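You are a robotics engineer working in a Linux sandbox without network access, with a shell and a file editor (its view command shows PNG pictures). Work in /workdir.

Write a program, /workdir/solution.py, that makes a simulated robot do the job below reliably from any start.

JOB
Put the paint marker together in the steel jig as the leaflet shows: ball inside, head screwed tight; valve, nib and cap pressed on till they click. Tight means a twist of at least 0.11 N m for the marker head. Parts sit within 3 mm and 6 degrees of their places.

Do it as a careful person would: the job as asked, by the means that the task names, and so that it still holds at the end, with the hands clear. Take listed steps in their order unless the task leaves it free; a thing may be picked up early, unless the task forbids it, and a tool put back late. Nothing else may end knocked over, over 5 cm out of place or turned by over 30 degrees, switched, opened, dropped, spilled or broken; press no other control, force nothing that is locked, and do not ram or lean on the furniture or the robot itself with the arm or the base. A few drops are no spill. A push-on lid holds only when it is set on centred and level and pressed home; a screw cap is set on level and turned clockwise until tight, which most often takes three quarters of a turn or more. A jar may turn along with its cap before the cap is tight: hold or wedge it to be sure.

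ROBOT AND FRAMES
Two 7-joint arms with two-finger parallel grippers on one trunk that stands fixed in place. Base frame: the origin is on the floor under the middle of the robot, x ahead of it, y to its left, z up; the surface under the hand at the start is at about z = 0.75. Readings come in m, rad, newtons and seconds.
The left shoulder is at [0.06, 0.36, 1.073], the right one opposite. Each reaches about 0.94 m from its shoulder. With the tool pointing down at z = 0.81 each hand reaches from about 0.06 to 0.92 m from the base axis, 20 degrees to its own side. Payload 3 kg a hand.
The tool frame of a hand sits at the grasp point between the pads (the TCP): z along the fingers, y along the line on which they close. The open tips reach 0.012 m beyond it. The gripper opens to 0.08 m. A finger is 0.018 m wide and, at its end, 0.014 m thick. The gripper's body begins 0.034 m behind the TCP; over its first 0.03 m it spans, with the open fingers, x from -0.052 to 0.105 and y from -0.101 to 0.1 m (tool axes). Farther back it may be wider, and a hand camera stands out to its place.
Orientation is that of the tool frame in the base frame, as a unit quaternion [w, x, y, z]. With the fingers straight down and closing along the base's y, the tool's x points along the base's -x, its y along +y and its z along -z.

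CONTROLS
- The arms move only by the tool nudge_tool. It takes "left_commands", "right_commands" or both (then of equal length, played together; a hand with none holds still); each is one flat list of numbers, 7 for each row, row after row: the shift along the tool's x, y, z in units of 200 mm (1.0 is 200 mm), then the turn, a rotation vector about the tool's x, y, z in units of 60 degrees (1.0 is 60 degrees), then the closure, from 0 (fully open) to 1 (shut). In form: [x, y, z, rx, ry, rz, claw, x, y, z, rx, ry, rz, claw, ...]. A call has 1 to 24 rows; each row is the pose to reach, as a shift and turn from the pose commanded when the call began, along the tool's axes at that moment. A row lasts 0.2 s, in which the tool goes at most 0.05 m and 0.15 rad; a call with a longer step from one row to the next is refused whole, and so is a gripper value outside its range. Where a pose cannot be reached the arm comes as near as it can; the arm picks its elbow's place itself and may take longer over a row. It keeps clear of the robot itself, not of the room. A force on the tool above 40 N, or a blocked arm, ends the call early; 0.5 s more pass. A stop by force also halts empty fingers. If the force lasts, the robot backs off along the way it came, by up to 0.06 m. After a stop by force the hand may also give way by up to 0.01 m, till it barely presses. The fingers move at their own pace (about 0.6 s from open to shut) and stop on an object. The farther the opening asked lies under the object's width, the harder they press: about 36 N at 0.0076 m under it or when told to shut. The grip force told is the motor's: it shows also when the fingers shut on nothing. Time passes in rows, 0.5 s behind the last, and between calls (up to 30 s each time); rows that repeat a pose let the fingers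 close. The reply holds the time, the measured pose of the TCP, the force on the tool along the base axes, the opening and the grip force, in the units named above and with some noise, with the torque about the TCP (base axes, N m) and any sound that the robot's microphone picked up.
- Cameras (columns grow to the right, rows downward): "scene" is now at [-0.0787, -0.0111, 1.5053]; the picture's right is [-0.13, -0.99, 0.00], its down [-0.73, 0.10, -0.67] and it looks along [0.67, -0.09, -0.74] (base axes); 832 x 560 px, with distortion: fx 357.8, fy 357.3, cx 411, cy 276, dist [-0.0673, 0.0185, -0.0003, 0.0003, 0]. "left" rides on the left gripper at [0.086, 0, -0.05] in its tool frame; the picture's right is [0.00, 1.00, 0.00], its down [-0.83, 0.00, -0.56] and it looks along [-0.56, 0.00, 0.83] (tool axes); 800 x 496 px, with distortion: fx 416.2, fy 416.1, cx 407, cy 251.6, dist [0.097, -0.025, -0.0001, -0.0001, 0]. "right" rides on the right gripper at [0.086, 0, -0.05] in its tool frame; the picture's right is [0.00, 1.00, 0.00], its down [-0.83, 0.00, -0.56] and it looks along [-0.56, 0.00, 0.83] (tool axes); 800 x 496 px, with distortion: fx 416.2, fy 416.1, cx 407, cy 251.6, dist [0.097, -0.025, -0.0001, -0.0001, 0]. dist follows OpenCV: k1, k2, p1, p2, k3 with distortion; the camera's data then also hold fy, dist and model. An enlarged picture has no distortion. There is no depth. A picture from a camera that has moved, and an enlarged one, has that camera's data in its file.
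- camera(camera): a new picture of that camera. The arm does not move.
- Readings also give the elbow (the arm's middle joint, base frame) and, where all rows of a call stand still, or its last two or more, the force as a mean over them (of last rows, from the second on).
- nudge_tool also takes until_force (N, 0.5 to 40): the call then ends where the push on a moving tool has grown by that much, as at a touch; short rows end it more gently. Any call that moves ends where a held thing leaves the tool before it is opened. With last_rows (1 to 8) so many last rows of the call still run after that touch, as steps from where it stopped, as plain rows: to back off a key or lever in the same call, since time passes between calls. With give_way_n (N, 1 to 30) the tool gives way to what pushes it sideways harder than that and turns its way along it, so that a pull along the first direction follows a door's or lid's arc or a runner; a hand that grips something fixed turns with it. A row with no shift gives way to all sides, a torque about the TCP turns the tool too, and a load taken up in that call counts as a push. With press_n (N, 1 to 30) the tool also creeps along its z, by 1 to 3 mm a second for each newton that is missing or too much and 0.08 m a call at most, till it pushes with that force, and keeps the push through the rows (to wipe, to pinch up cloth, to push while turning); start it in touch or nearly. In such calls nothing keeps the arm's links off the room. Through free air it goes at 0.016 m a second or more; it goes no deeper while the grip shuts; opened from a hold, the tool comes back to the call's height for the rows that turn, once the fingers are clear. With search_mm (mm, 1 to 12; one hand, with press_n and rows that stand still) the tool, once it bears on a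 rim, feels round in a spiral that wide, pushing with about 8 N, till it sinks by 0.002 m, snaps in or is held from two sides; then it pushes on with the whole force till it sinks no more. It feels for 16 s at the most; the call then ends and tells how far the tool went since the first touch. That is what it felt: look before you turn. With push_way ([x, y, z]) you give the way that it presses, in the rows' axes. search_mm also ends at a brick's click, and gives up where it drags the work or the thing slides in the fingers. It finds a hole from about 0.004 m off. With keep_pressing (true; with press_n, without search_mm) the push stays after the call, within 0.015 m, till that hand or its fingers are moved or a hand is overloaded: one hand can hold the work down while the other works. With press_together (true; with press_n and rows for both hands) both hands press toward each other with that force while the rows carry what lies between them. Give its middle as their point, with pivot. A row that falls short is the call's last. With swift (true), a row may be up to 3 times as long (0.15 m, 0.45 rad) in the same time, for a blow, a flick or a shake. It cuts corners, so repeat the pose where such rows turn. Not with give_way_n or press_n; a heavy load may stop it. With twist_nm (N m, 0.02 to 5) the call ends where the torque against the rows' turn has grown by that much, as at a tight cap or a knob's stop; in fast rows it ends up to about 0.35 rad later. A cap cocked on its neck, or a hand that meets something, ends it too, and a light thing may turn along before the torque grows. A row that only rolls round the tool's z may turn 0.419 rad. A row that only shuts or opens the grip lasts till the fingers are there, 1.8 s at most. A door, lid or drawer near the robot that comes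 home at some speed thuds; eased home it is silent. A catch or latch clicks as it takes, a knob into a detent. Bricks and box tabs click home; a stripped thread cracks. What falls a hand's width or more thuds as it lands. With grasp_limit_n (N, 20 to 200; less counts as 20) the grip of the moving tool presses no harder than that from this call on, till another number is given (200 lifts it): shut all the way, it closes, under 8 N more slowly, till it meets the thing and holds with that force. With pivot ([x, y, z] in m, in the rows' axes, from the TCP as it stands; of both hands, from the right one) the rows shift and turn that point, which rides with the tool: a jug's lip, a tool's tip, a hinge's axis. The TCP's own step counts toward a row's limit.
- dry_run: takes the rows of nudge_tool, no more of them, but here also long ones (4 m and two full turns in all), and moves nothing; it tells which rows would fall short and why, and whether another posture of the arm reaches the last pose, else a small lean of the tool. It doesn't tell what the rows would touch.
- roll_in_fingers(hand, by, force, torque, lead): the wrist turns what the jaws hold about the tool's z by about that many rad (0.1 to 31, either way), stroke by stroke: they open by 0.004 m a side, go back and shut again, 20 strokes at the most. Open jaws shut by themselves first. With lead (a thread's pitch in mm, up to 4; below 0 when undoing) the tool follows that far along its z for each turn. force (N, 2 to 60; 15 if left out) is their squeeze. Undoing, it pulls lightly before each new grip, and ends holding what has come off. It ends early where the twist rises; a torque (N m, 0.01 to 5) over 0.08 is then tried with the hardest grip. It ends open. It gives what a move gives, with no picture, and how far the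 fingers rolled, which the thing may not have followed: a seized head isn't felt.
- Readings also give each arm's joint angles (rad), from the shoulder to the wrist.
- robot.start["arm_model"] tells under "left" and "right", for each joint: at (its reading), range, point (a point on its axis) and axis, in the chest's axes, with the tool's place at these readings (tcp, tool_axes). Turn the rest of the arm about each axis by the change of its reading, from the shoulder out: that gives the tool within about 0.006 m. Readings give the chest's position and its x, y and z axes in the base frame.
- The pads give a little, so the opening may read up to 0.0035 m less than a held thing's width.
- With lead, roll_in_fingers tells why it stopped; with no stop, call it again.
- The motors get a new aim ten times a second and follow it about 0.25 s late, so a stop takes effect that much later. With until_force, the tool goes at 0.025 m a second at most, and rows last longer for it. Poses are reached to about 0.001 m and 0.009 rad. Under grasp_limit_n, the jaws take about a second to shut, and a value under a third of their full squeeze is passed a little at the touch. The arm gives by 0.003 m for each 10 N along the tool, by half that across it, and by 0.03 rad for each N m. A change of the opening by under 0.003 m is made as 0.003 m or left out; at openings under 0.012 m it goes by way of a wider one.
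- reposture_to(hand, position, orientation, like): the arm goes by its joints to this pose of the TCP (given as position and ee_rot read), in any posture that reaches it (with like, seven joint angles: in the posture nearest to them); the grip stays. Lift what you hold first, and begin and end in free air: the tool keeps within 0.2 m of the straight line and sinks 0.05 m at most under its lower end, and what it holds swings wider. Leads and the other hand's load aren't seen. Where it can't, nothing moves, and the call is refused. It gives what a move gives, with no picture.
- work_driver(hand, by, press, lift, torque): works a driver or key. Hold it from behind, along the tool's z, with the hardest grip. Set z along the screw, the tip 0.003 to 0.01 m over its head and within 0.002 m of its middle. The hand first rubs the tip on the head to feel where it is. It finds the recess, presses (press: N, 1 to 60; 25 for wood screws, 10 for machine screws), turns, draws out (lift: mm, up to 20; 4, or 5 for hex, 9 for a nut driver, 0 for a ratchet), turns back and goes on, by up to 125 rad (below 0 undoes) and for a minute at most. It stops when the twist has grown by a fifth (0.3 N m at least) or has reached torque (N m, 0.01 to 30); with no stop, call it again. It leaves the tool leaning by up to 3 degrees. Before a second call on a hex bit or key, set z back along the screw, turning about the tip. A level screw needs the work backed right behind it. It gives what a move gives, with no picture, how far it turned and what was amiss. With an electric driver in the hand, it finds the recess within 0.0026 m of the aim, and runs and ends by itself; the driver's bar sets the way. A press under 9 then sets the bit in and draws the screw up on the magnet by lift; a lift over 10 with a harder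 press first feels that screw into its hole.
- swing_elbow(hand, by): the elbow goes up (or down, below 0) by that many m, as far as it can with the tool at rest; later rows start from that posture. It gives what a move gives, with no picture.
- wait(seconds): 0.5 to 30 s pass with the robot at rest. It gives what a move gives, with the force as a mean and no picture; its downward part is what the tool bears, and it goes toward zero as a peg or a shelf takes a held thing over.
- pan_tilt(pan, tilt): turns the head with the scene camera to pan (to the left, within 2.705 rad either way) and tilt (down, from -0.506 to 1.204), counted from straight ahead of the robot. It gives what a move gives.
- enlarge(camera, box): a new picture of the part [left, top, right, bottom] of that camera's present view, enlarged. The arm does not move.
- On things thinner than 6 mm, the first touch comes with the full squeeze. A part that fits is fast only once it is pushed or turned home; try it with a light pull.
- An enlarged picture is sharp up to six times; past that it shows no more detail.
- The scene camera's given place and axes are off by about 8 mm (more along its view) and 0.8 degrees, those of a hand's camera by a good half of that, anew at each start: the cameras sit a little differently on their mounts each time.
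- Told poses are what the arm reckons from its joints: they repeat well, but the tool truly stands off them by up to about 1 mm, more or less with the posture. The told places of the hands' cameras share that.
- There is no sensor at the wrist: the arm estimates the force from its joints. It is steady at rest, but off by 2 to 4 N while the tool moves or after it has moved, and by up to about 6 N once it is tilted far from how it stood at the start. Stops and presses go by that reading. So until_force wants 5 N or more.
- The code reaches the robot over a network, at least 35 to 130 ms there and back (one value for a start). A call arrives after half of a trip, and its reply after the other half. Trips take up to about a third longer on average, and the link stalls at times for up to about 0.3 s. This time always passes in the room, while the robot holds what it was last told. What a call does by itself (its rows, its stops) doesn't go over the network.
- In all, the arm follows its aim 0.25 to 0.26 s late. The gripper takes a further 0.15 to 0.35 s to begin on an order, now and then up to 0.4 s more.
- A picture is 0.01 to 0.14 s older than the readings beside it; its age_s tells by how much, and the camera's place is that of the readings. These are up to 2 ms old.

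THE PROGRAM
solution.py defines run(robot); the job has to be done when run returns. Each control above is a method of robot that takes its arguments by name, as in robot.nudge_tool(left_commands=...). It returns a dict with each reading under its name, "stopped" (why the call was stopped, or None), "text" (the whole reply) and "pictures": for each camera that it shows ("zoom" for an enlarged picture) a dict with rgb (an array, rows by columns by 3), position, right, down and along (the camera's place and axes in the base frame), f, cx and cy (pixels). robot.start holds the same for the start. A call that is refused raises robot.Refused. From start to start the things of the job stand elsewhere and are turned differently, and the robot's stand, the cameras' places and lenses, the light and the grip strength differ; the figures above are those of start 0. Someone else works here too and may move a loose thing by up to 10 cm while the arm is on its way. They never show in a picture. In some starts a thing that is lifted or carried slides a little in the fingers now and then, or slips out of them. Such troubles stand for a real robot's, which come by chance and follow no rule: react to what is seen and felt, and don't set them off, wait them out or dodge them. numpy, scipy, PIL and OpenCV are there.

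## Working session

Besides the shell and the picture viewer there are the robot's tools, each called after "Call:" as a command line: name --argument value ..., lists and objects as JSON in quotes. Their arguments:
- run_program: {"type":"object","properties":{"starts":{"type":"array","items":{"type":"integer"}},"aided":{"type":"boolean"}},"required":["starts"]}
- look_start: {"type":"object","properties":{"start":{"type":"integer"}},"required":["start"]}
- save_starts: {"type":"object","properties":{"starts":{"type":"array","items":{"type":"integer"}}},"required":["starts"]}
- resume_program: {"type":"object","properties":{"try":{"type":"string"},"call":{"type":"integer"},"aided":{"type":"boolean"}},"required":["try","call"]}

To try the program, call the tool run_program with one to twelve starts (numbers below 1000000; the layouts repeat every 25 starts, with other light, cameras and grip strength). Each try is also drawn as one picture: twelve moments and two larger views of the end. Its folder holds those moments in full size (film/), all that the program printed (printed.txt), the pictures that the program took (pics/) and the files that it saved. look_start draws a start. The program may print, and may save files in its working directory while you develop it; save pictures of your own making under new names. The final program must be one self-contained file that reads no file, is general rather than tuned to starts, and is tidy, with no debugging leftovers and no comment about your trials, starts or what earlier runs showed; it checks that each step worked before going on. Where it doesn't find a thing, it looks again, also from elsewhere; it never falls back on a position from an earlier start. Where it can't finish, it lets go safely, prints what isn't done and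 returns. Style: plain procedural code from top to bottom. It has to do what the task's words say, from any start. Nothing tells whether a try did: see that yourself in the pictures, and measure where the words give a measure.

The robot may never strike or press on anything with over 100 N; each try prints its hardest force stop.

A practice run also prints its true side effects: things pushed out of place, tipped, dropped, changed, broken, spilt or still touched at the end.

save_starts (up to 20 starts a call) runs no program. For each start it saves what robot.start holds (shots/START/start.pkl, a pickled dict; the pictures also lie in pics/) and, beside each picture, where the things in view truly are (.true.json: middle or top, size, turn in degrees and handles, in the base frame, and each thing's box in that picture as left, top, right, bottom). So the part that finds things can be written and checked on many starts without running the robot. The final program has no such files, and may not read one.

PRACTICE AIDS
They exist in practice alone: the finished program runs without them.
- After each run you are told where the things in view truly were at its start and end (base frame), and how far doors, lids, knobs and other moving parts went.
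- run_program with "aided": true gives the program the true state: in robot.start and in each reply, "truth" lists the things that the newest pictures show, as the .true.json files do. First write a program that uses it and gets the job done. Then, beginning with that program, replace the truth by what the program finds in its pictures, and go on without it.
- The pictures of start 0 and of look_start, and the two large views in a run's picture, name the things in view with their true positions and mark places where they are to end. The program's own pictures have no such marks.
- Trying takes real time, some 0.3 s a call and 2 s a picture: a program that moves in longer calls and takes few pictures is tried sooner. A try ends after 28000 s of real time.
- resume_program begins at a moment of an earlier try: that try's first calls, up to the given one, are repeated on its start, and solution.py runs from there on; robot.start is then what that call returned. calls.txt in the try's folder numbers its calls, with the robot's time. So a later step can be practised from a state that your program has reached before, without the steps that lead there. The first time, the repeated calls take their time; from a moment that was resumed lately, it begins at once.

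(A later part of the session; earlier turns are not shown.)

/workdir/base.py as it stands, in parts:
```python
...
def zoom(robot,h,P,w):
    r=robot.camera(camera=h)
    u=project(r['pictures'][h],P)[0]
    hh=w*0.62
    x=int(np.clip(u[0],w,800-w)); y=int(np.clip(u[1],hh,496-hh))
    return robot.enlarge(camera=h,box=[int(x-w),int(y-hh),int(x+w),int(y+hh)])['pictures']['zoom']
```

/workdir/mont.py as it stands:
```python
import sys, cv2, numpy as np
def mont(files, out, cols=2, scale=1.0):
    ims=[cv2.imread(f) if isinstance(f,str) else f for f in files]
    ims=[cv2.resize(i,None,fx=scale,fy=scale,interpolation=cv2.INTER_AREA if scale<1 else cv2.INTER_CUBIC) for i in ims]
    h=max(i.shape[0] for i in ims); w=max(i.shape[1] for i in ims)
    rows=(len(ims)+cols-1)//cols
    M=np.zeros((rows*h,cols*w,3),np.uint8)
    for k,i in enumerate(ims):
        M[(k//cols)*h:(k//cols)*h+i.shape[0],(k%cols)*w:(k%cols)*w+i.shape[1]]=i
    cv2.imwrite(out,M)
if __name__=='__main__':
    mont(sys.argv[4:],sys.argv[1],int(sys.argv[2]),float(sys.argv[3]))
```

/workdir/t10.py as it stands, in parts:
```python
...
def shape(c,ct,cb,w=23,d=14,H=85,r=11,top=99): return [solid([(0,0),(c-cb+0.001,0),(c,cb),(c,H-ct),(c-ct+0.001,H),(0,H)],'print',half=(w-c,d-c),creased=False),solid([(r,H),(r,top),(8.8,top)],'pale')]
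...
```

View /workdir/tmp/a.png

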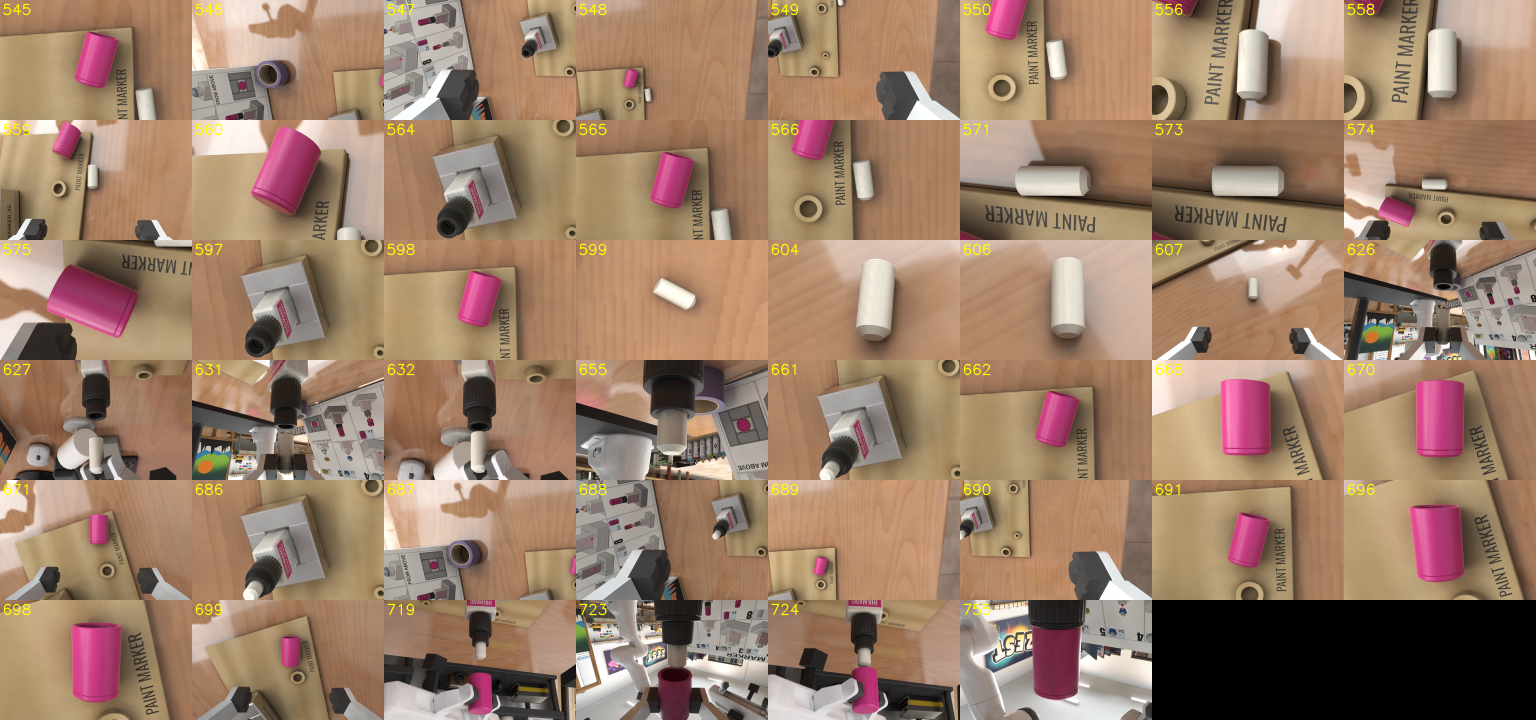

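View /workdir/tmp/b.png

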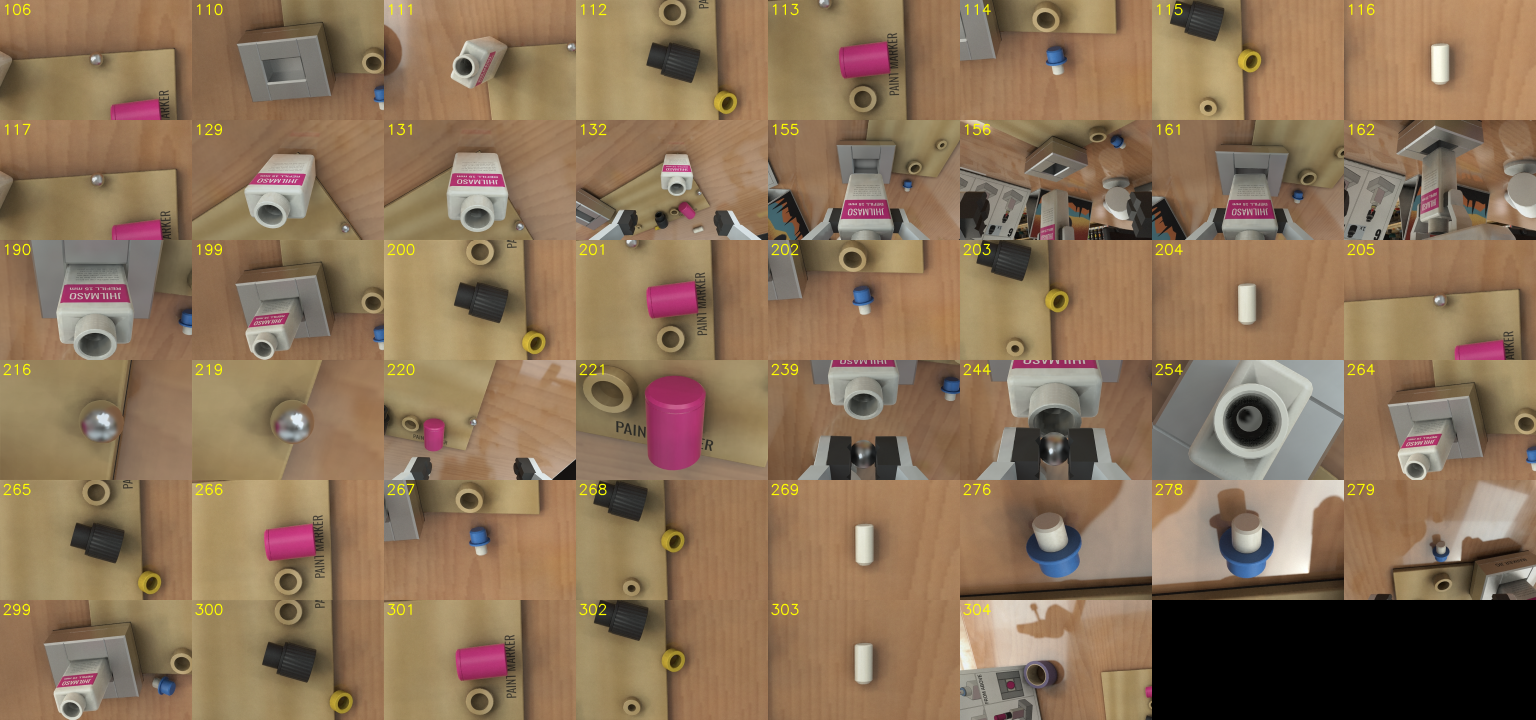

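View /workdir/tmp/c.png

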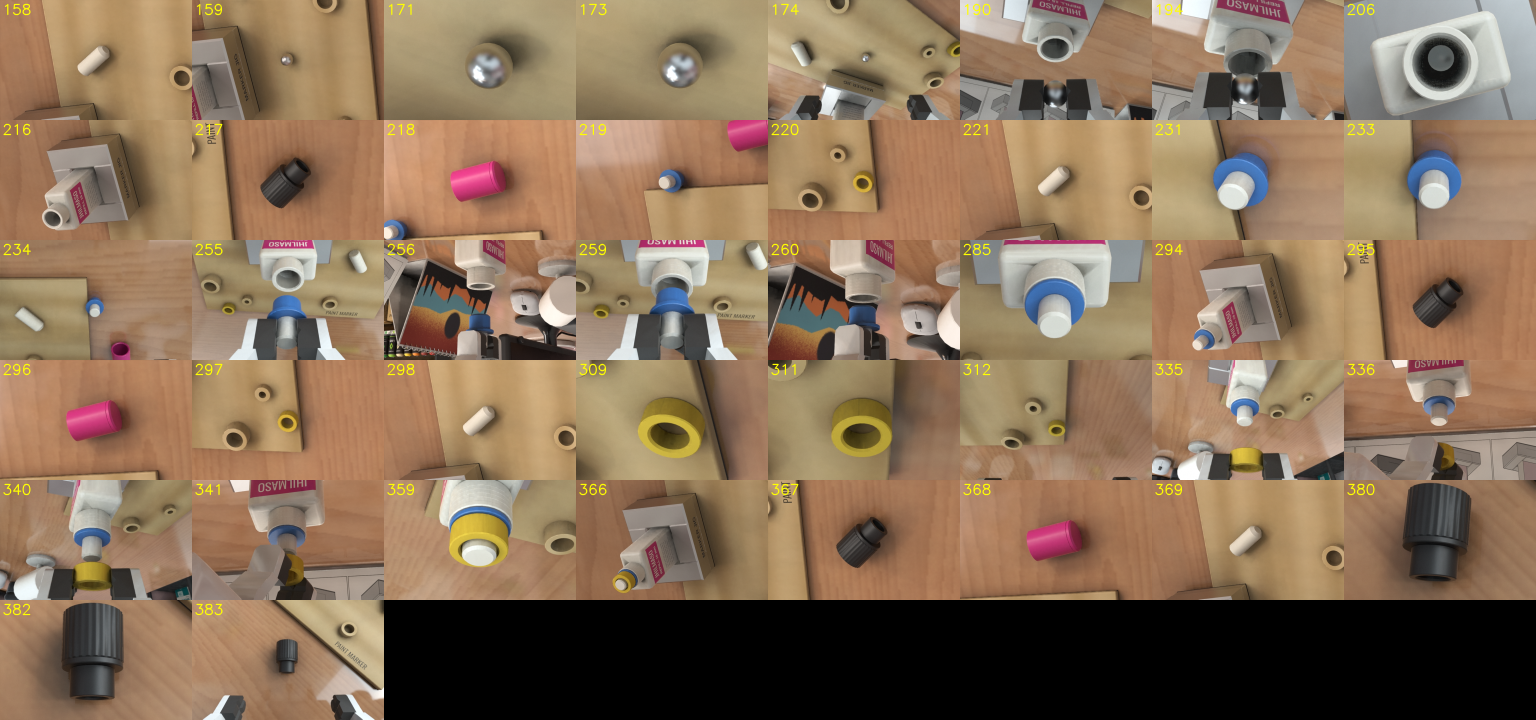

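Call:
run_program --starts '[1004,1024,1025,1026,1027,1028,1029,1030,1031,1032,1033,1034]'

```text
start 1004: the program ran to its end; ended at 1184 s after 690 calls; force stops 0; side effects: none; picture: runs/037_start1004/film.png
truly, at the start (base frame, m): steel jig middle [0.666, -0.176, 0.776], turned -13.0 degrees; marker barrel middle [0.849, -0.176, 0.764], turned 92.0 degrees; mixing ball middle [0.572, -0.187, 0.764], turned 54.0 degrees; yellow flow ring middle [0.784, -0.032, 0.762], turned -36.0 degrees; marker valve middle [0.726, -0.093, 0.771], turned 157.0 degrees; marker head middle [0.536, -0.022, 0.774], turned 75.0 degrees; marker nib middle [0.598, -0.089, 0.765], turned 116.0 degrees; marker cap middle [0.591, -0.012, 0.772], turned 176.0 degrees; paint marker leaflet middle [0.65, -0.498, 0.883], turned -180.0 degrees; purple tape roll middle [0.468, -0.361, 0.772], turned 0.0 degrees; paint marker board middle [0.63, -0.1, 0.761], turned 180.0 degrees
truly, at the end (base frame, m): steel jig middle [0.666, -0.176, 0.776], turned -13.0 degrees; marker barrel middle [0.667, -0.177, 0.819], turned -13.0 degrees; yellow flow ring middle [0.667, -0.177, 0.876], turned 14.0 degrees; marker valve middle [0.667, -0.177, 0.87], turned 23.0 degrees; marker head middle [0.667, -0.177, 0.879], turned 26.0 degrees; marker cap middle [0.667, -0.177, 0.909], turned -29.0 degrees
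truly, parts that move: computer monitor power button slides from 0 (shut) to 4 (open) mm: -0 at the start, -0 to -0 on the way, -0 at the end
The barrel slipped out of the fingers.
The marker is put together.

start 1024: the program ran to its end; ended at 1142 s after 703 calls; force stops 0; side effects: none; picture: runs/037_start1024/film.png
truly, at the start (base frame, m): steel jig middle [0.66, -0.202, 0.774], turned 93.0 degrees; marker barrel middle [0.789, -0.134, 0.807], turned -121.0 degrees; mixing ball middle [0.705, -0.073, 0.764], turned 144.0 degrees; yellow flow ring middle [0.58, -0.076, 0.762], turned 84.0 degrees; marker valve middle [0.794, -0.05, 0.771], turned 50.0 degrees; marker head middle [0.574, -0.133, 0.774], turned -144.0 degrees; marker nib middle [0.83, -0.203, 0.762], turned -146.0 degrees; marker cap middle [0.658, -0.013, 0.772], turned 25.0 degrees; purple tape roll middle [0.518, -0.361, 0.772], turned 0.0 degrees; paint marker leaflet middle [0.7, -0.498, 0.883], turned -180.0 degrees; paint marker board middle [0.68, -0.1, 0.761], turned -180.0 degrees
truly, at the end (base frame, m): steel jig middle [0.662, -0.204, 0.774], turned 91.0 degrees; marker barrel middle [0.661, -0.21, 0.817], turned 91.0 degrees; mixing ball middle [0.659, -0.208, 0.778], turned 162.0 degrees; yellow flow ring middle [0.661, -0.218, 0.873], turned 163.0 degrees; marker valve middle [0.661, -0.217, 0.867], turned 38.0 degrees; marker head middle [0.661, -0.218, 0.877], turned -29.0 degrees; marker nib middle [0.661, -0.221, 0.902], turned -70.0 degrees; marker cap middle [0.661, -0.221, 0.906], turned 23.0 degrees
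The marker is put together.

start 1025: the program ran to its end; ended at 1226 s after 741 calls; force stops 0; side effects: none; picture: runs/037_start1025/film.png
truly, at the start (base frame, m): steel jig middle [0.609, -0.124, 0.776], turned 23.0 degrees; marker barrel middle [0.763, -0.196, 0.773], turned -99.0 degrees; mixing ball middle [0.513, -0.003, 0.764], turned 151.0 degrees; yellow flow ring middle [0.699, -0.016, 0.762], turned 145.0 degrees; marker valve middle [0.814, -0.015, 0.761], turned -84.0 degrees; marker head middle [0.635, 0.029, 0.774], turned 139.0 degrees; marker nib middle [0.444, 0.039, 0.758], turned 5.0 degrees; marker cap middle [0.766, -0.058, 0.772], turned 84.0 degrees; paint marker leaflet middle [0.65, -0.448, 0.883], turned -180.0 degrees; purple tape roll middle [0.468, -0.311, 0.772], turned 0.0 degrees; paint marker board middle [0.63, -0.05, 0.761], turned -180.0 degrees
truly, at the end (base frame, m): steel jig middle [0.609, -0.125, 0.776], turned 22.0 degrees; marker barrel middle [0.609, -0.125, 0.819], turned 24.0 degrees; mixing ball middle [0.611, -0.127, 0.78], turned -137.0 degrees; yellow flow ring middle [0.609, -0.124, 0.876], turned 140.0 degrees; marker valve middle [0.609, -0.125, 0.87], turned -102.0 degrees; marker head middle [0.609, -0.125, 0.879], turned 69.0 degrees; marker cap middle [0.609, -0.125, 0.909], turned 36.0 degrees
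The marker is put together.

start 1026: the program ran to its end; ended at 986 s after 594 calls; force stops 0; side effects: none; picture: runs/037_start1026/film.png
truly, at the start (base frame, m): steel jig middle [0.612, -0.009, 0.776], turned 175.0 degrees; marker barrel middle [0.78, -0.032, 0.807], turned 54.0 degrees; yellow flow ring middle [0.679, 0.114, 0.762], turned 29.0 degrees; marker valve middle [0.782, 0.062, 0.773], turned -174.0 degrees; marker head middle [0.507, 0.128, 0.774], turned -66.0 degrees; marker nib middle [0.745, 0.135, 0.765], turned 102.0 degrees; marker cap middle [0.505, -0.021, 0.772], turned -5.0 degrees; paint marker leaflet middle [0.65, -0.348, 0.883], turned -180.0 degrees; purple tape roll middle [0.468, -0.211, 0.772], turned 0.0 degrees; paint marker board middle [0.63, 0.05, 0.761], turned -180.0 degrees; desk calendar middle [0.995, -0.265, 0.814], turned 4.0 degrees
truly, at the end (base frame, m): steel jig middle [0.612, -0.009, 0.776], turned 175.0 degrees; marker barrel middle [0.612, -0.009, 0.819], turned 176.0 degrees; yellow flow ring middle [0.612, -0.009, 0.876], turned 136.0 degrees; marker valve middle [0.612, -0.009, 0.87], turned 170.0 degrees; marker head middle [0.612, -0.009, 0.879], turned -17.0 degrees; marker nib middle [0.612, -0.009, 0.905], turned 11.0 degrees; marker cap middle [0.612, -0.009, 0.909], turned -23.0 degrees
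The marker is put together.

start 1027: the program ran to its end; ended at 1032 s after 628 calls; force stops 0; side effects: none; picture: runs/037_start1027/film.png
truly, at the start (base frame, m): steel jig middle [0.649, 0.108, 0.776], turned -80.0 degrees; marker barrel middle [0.77, 0.065, 0.807], turned -1.0 degrees; mixing ball middle [0.715, 0.0, 0.756], turned 96.0 degrees; yellow flow ring middle [0.539, 0.107, 0.762], turned 174.0 degrees; marker valve middle [0.777, -0.013, 0.761], turned 172.0 degrees; marker head middle [0.488, -0.01, 0.768], turned -52.0 degrees; marker nib middle [0.453, 0.145, 0.757], turned 165.0 degrees; marker cap middle [0.495, 0.191, 0.772], turned -171.0 degrees; paint marker leaflet middle [0.65, -0.298, 0.883], turned -180.0 degrees; purple tape roll middle [0.468, -0.161, 0.772], turned 0.0 degrees; paint marker board middle [0.63, 0.1, 0.761], turned 180.0 degrees
truly, at the end (base frame, m): steel jig middle [0.649, 0.108, 0.776], turned -80.0 degrees; marker barrel middle [0.65, 0.109, 0.819], turned 100.0 degrees; mixing ball middle [0.648, 0.108, 0.78], turned -99.0 degrees; yellow flow ring middle [0.65, 0.109, 0.876], turned -97.0 degrees; marker valve middle [0.65, 0.109, 0.87], turned -10.0 degrees; marker head middle [0.65, 0.109, 0.879], turned 38.0 degrees; marker nib middle [0.65, 0.109, 0.905], turned 177.0 degrees; marker cap middle [0.65, 0.109, 0.909], turned -53.0 degrees
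The marker is put together.

start 1028: the program ran to its end; ended at 1131 s after 671 calls; force stops 0; side effects: none; picture: runs/037_start1028/film.png
truly, at the start (base frame, m): steel jig middle [0.693, 0.03, 0.776], turned 10.0 degrees; marker barrel middle [0.773, -0.055, 0.764], turned -9.0 degrees; mixing ball middle [0.727, 0.1, 0.764], turned 95.0 degrees; yellow flow ring middle [0.683, 0.104, 0.762], turned 155.0 degrees; marker valve middle [0.763, 0.172, 0.771], turned -8.0 degrees; marker head middle [0.588, 0.058, 0.774], turned 61.0 degrees; marker nib middle [0.628, 0.186, 0.765], turned 58.0 degrees; marker cap middle [0.807, 0.091, 0.772], turned 95.0 degrees; purple tape roll middle [0.518, -0.161, 0.772], turned 0.0 degrees; paint marker leaflet middle [0.7, -0.298, 0.883], turned -180.0 degrees; paint marker board middle [0.68, 0.1, 0.761], turned -180.0 degrees
truly, at the end (base frame, m): steel jig middle [0.693, 0.03, 0.776], turned 9.0 degrees; marker barrel middle [0.693, 0.03, 0.819], turned 9.0 degrees; mixing ball middle [0.69, 0.028, 0.78], turned -121.0 degrees; yellow flow ring middle [0.692, 0.03, 0.876], turned -32.0 degrees; marker valve middle [0.693, 0.03, 0.87], turned 2.0 degrees; marker head middle [0.693, 0.03, 0.879], turned -126.0 degrees; marker nib middle [0.693, 0.03, 0.905], turned -11.0 degrees; marker cap middle [0.693, 0.03, 0.909], turned 62.0 degrees
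The marker is put together.

start 1029: the program ran to its end; ended at 1136 s after 677 calls; force stops 0; side effects: none; picture: runs/037_start1029/film.png
truly, at the start (base frame, m): steel jig middle [0.666, -0.176, 0.776], turned -13.0 degrees; marker barrel middle [0.849, -0.176, 0.764], turned 92.0 degrees; mixing ball middle [0.572, -0.187, 0.764], turned 54.0 degrees; yellow flow ring middle [0.784, -0.032, 0.762], turned -36.0 degrees; marker valve middle [0.726, -0.093, 0.771], turned 157.0 degrees; marker head middle [0.536, -0.022, 0.774], turned 75.0 degrees; marker nib middle [0.598, -0.089, 0.765], turned 116.0 degrees; marker cap middle [0.591, -0.012, 0.772], turned 176.0 degrees; purple tape roll middle [0.468, -0.361, 0.772], turned 0.0 degrees; paint marker leaflet middle [0.65, -0.498, 0.883], turned -180.0 degrees; paint marker board middle [0.63, -0.1, 0.761], turned 180.0 degrees
truly, at the end (base frame, m): steel jig middle [0.666, -0.176, 0.776], turned -14.0 degrees; marker barrel middle [0.665, -0.177, 0.819], turned 167.0 degrees; yellow flow ring middle [0.665, -0.177, 0.876], turned -4.0 degrees; marker valve middle [0.665, -0.177, 0.87], turned 146.0 degrees; marker head middle [0.665, -0.177, 0.879], turned -99.0 degrees; marker nib middle [0.665, -0.177, 0.905], turned -41.0 degrees; marker cap middle [0.665, -0.177, 0.909], turned -29.0 degrees
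The marker is put together.

start 1030: the program ran to its end; ended at 909 s after 543 calls; force stops 0; side effects: none; picture: runs/037_start1030/film.png
truly, at the start (base frame, m): steel jig middle [0.486, 0.033, 0.776], turned 153.0 degrees; marker barrel middle [0.783, -0.073, 0.807], turned -113.0 degrees; mixing ball middle [0.661, -0.013, 0.764], turned -167.0 degrees; yellow flow ring middle [0.654, -0.048, 0.762], turned 62.0 degrees; marker valve middle [0.719, 0.008, 0.771], turned -24.0 degrees; marker head middle [0.605, -0.051, 0.774], turned -164.0 degrees; marker nib middle [0.729, -0.104, 0.762], turned -142.0 degrees; marker cap middle [0.644, 0.102, 0.769], turned 130.0 degrees; paint marker leaflet middle [0.65, -0.398, 0.883], turned -180.0 degrees; purple tape roll middle [0.468, -0.261, 0.772], turned 0.0 degrees; paint marker board middle [0.63, 0.0, 0.761], turned 180.0 degrees
truly, at the end (base frame, m): steel jig middle [0.487, 0.033, 0.776], turned 153.0 degrees; marker barrel middle [0.487, 0.033, 0.819], turned -28.0 degrees; mixing ball middle [0.49, 0.035, 0.78], turned -67.0 degrees; yellow flow ring middle [0.486, 0.034, 0.876], turned 55.0 degrees; marker valve middle [0.487, 0.034, 0.87], turned 157.0 degrees; marker head middle [0.487, 0.034, 0.879], turned -18.0 degrees; marker nib middle [0.487, 0.034, 0.905], turned -53.0 degrees; marker cap middle [0.487, 0.034, 0.909], turned -16.0 degrees
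The marker is put together.

start 1031: the program ran to its end; ended at 913 s after 561 calls; force stops 0; side effects: none; picture: runs/037_start1031/film.png
truly, at the start (base frame, m): steel jig middle [0.751, -0.128, 0.776], turned 162.0 degrees; marker barrel middle [0.848, -0.11, 0.807], turned -180.0 degrees; mixing ball middle [0.667, -0.034, 0.764], turned -35.0 degrees; yellow flow ring middle [0.849, 0.008, 0.762], turned 72.0 degrees; marker valve middle [0.77, -0.049, 0.771], turned -78.0 degrees; marker head middle [0.649, -0.099, 0.774], turned -147.0 degrees; marker nib middle [0.582, -0.043, 0.765], turned 148.0 degrees; marker cap middle [0.725, 0.006, 0.772], turned 169.0 degrees; purple tape roll middle [0.568, -0.311, 0.772], turned 0.0 degrees; paint marker leaflet middle [0.75, -0.448, 0.883], turned -180.0 degrees; paint marker board middle [0.73, -0.05, 0.761], turned -180.0 degrees
truly, at the end (base frame, m): steel jig middle [0.751, -0.129, 0.776], turned 157.0 degrees; marker barrel middle [0.752, -0.129, 0.819], turned -23.0 degrees; mixing ball middle [0.749, -0.131, 0.78], turned -9.0 degrees; yellow flow ring middle [0.752, -0.129, 0.876], turned 53.0 degrees; marker valve middle [0.752, -0.129, 0.87], turned -55.0 degrees; marker head middle [0.752, -0.129, 0.879], turned -84.0 degrees; marker nib middle [0.752, -0.129, 0.905], turned 123.0 degrees; marker cap middle [0.752, -0.129, 0.909], turned 81.0 degrees
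The marker is put together.

start 1032: the program ran to its end; ended at 1030 s after 633 calls; force stops 0; side effects: none; picture: runs/037_start1032/film.png
truly, at the start (base frame, m): steel jig middle [0.616, 0.005, 0.775], turned -177.0 degrees; marker barrel middle [0.751, -0.054, 0.764], turned -28.0 degrees; mixing ball middle [0.759, 0.189, 0.764], turned 157.0 degrees; yellow flow ring middle [0.596, 0.091, 0.762], turned 25.0 degrees; marker valve middle [0.858, 0.163, 0.761], turned 89.0 degrees; marker head middle [0.428, 0.045, 0.766], turned -2.0 degrees; marker nib middle [0.659, 0.203, 0.757], turned 101.0 degrees; marker cap middle [0.711, 0.143, 0.773], turned 77.0 degrees; paint marker leaflet middle [0.7, -0.298, 0.883], turned -180.0 degrees; purple tape roll middle [0.518, -0.161, 0.772], turned 0.0 degrees; paint marker board middle [0.68, 0.1, 0.761], turned 180.0 degrees
truly, at the end (base frame, m): steel jig middle [0.618, 0.002, 0.774], turned 180.0 degrees; marker barrel middle [0.617, -0.006, 0.817], turned 0.0 degrees; mixing ball middle [0.616, -0.002, 0.778], turned 167.0 degrees; yellow flow ring middle [0.617, -0.017, 0.872], turned -15.0 degrees; marker valve middle [0.617, -0.015, 0.867], turned 18.0 degrees; marker head middle [0.617, -0.017, 0.876], turned 13.0 degrees; marker nib middle [0.617, -0.021, 0.901], turned 62.0 degrees; marker cap middle [0.617, -0.022, 0.905], turned 34.0 degrees
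The marker is put together.

start 1033: the program ran to its end; ended at 1076 s after 626 calls; force stops 0; side effects: none; picture: runs/037_start1033/film.png
truly, at the start (base frame, m): steel jig middle [0.541, -0.075, 0.776], turned 144.0 degrees; marker barrel middle [0.745, 0.151, 0.764], turned -171.0 degrees; mixing ball middle [0.59, 0.07, 0.764], turned 55.0 degrees; yellow flow ring middle [0.675, 0.088, 0.763], turned 92.0 degrees; marker valve middle [0.718, -0.012, 0.771], turned -155.0 degrees; marker head middle [0.52, 0.043, 0.774], turned -166.0 degrees; marker nib middle [0.814, -0.091, 0.758], turned -11.0 degrees; marker cap middle [0.355, 0.039, 0.765], turned -178.0 degrees; purple tape roll middle [0.468, -0.261, 0.772], turned 0.0 degrees; paint marker board middle [0.63, 0.0, 0.761], turned 180.0 degrees; paint marker leaflet middle [0.65, -0.398, 0.883], turned -180.0 degrees
truly, at the end (base frame, m): steel jig middle [0.541, -0.075, 0.776], turned 143.0 degrees; marker barrel middle [0.541, -0.075, 0.819], turned -35.0 degrees; mixing ball middle [0.542, -0.078, 0.78], turned -134.0 degrees; yellow flow ring middle [0.541, -0.075, 0.876], turned 105.0 degrees; marker valve middle [0.541, -0.075, 0.87], turned 48.0 degrees; marker head middle [0.541, -0.075, 0.879], turned 11.0 degrees; marker nib middle [0.541, -0.075, 0.905], turned 144.0 degrees; marker cap middle [0.541, -0.075, 0.909], turned 112.0 degrees
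The ring slipped out of the fingers.
The marker is put together.

start 1034: the program ran to its end; ended at 1025 s after 668 calls; force stops 0; side effects: none; picture: runs/037_start1034/film.png
truly, at the start (base frame, m): steel jig middle [0.658, -0.082, 0.776], turned -65.0 degrees; marker barrel middle [0.829, -0.075, 0.807], turned 166.0 degrees; mixing ball middle [0.61, 0.098, 0.756], turned 100.0 degrees; yellow flow ring middle [0.541, 0.049, 0.762], turned -173.0 degrees; marker valve middle [0.775, 0.015, 0.771], turned 46.0 degrees; marker head middle [0.546, -0.077, 0.774], turned 138.0 degrees; marker nib middle [0.729, 0.044, 0.765], turned 99.0 degrees; marker cap middle [0.589, 0.02, 0.772], turned 135.0 degrees; paint marker leaflet middle [0.7, -0.398, 0.883], turned -180.0 degrees; purple tape roll middle [0.518, -0.261, 0.772], turned 0.0 degrees; paint marker board middle [0.68, 0.0, 0.761], turned -180.0 degrees
truly, at the end (base frame, m): steel jig middle [0.658, -0.082, 0.776], turned -66.0 degrees; marker barrel middle [0.658, -0.083, 0.819], turned -65.0 degrees; mixing ball middle [0.659, -0.086, 0.78], turned 20.0 degrees; yellow flow ring middle [0.658, -0.083, 0.876], turned 165.0 degrees; marker valve middle [0.658, -0.083, 0.87], turned 41.0 degrees; marker head middle [0.658, -0.083, 0.879], turned 145.0 degrees; marker nib middle [0.658, -0.083, 0.905], turned -23.0 degrees; marker cap middle [0.658, -0.083, 0.909], turned 64.0 degrees
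The nib slipped out of the fingers.
The marker is put together.
```

```bash
cd /workdir && cat > t46.py <<'EOF'
import sys,glob,cv2,numpy as np
from mont import mont
def pics(s): return sorted(glob.glob('runs/037_start%d/pics/*zoom.png'%s))
def lab(f,s):
    im=cv2.imread(f); cv2.putText(im,'%d:%s'%(s,f.split('/')[-1][:3]),(10,60),0,2,(0,255,255),4); return im
def neck(f):
    g=cv2.imread(f).astype(float).mean(2); y,x=np.mgrid[:g.shape[0],:g.shape[1]]; r=np.hypot(x-400,y-250)
    return g[(r>125)&(r<150)].mean()-g[(r>65)&(r<90)].mean()
I=[]
for s in (1004,1026,1029):
    F=pics(s); F=F[:int(0.65*len(F))]
    I+=[lab(f,s) for f in sorted(F,key=neck)[::-1][:8]]
for s in (1004,1025):
    I+=[lab(f,s) for f in pics(s)[-16:]]
mont(I,'tmp/a.png',8,0.24)
EOF
python3 t46.py; python3 -c "
import cv2
a=cv2.imread('runs/037_start1032/film.png'); cv2.imwrite('tmp/b.png',a[600:])"; cmp solution.py runs/037_start1034/solution.py && echo same; grep -n -i "#.*\(start\|trial\|run \|debug\|todo\)" solution.py; grep -n "^import\|^from" solution.py
```

```text
same
7:import itertools
9:import cv2
10:import numpy as np
11:from scipy.spatial.transform import Rotation
```

View /workdir/tmp/a.png

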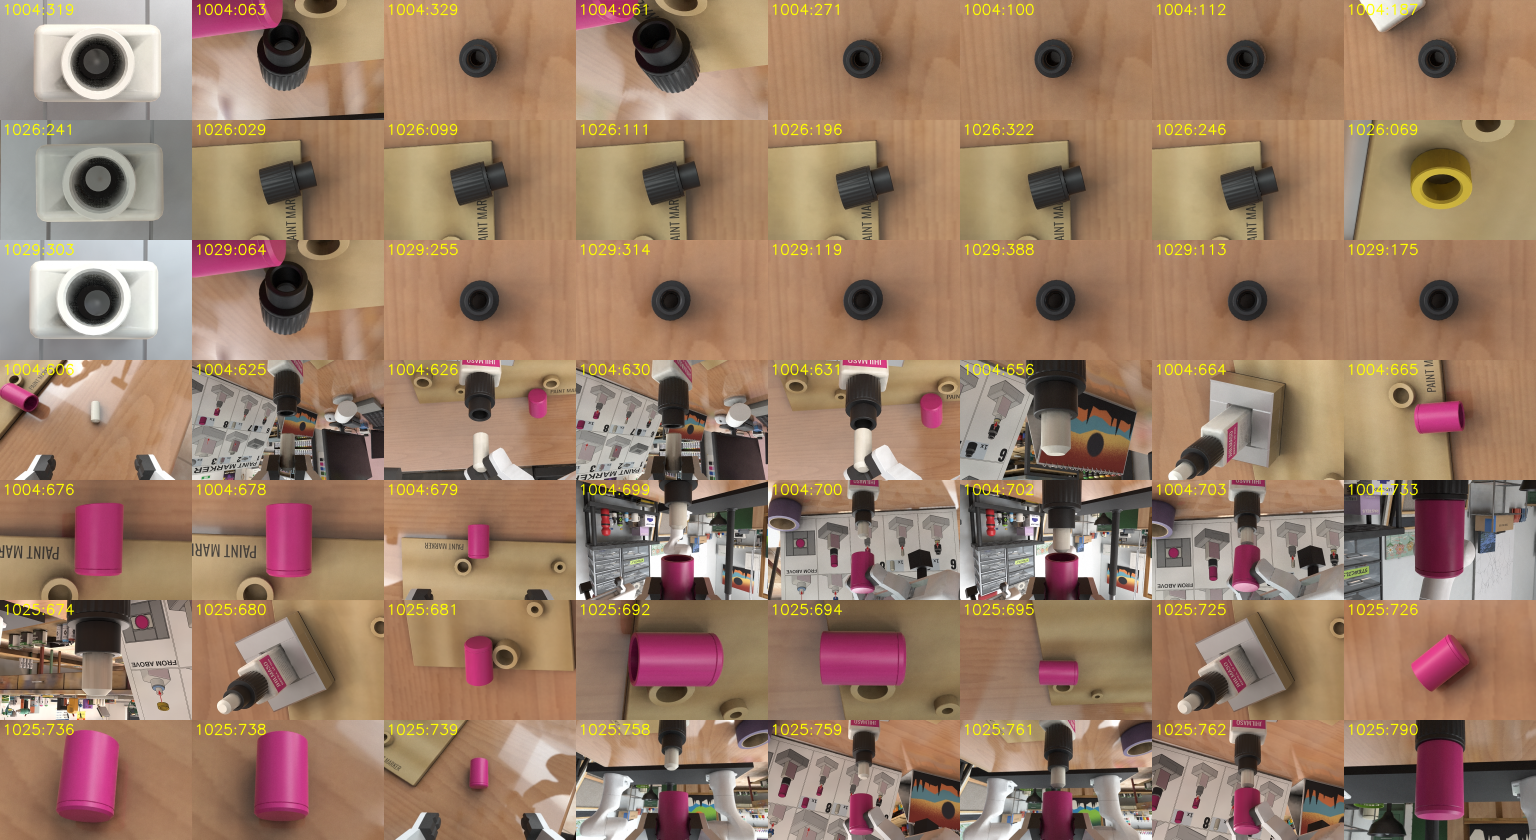

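View /workdir/tmp/b.png

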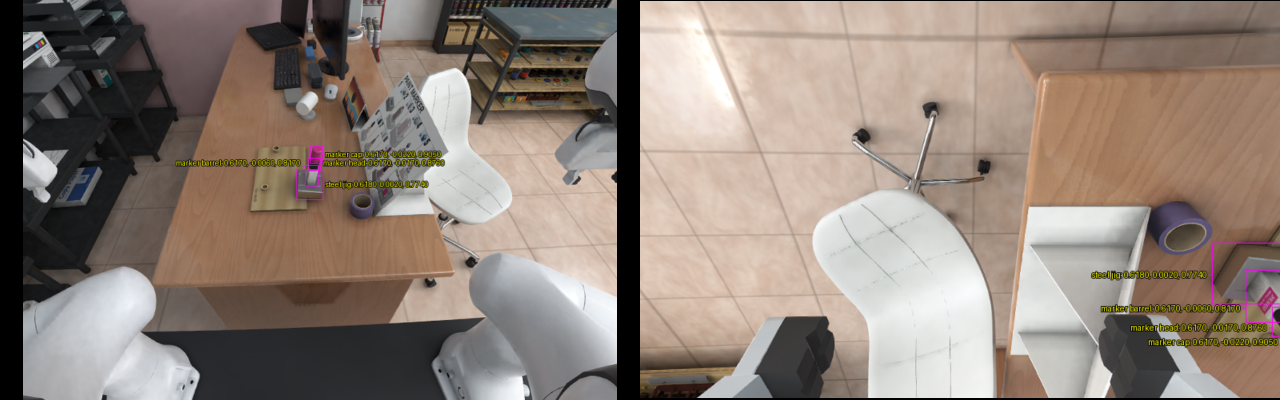

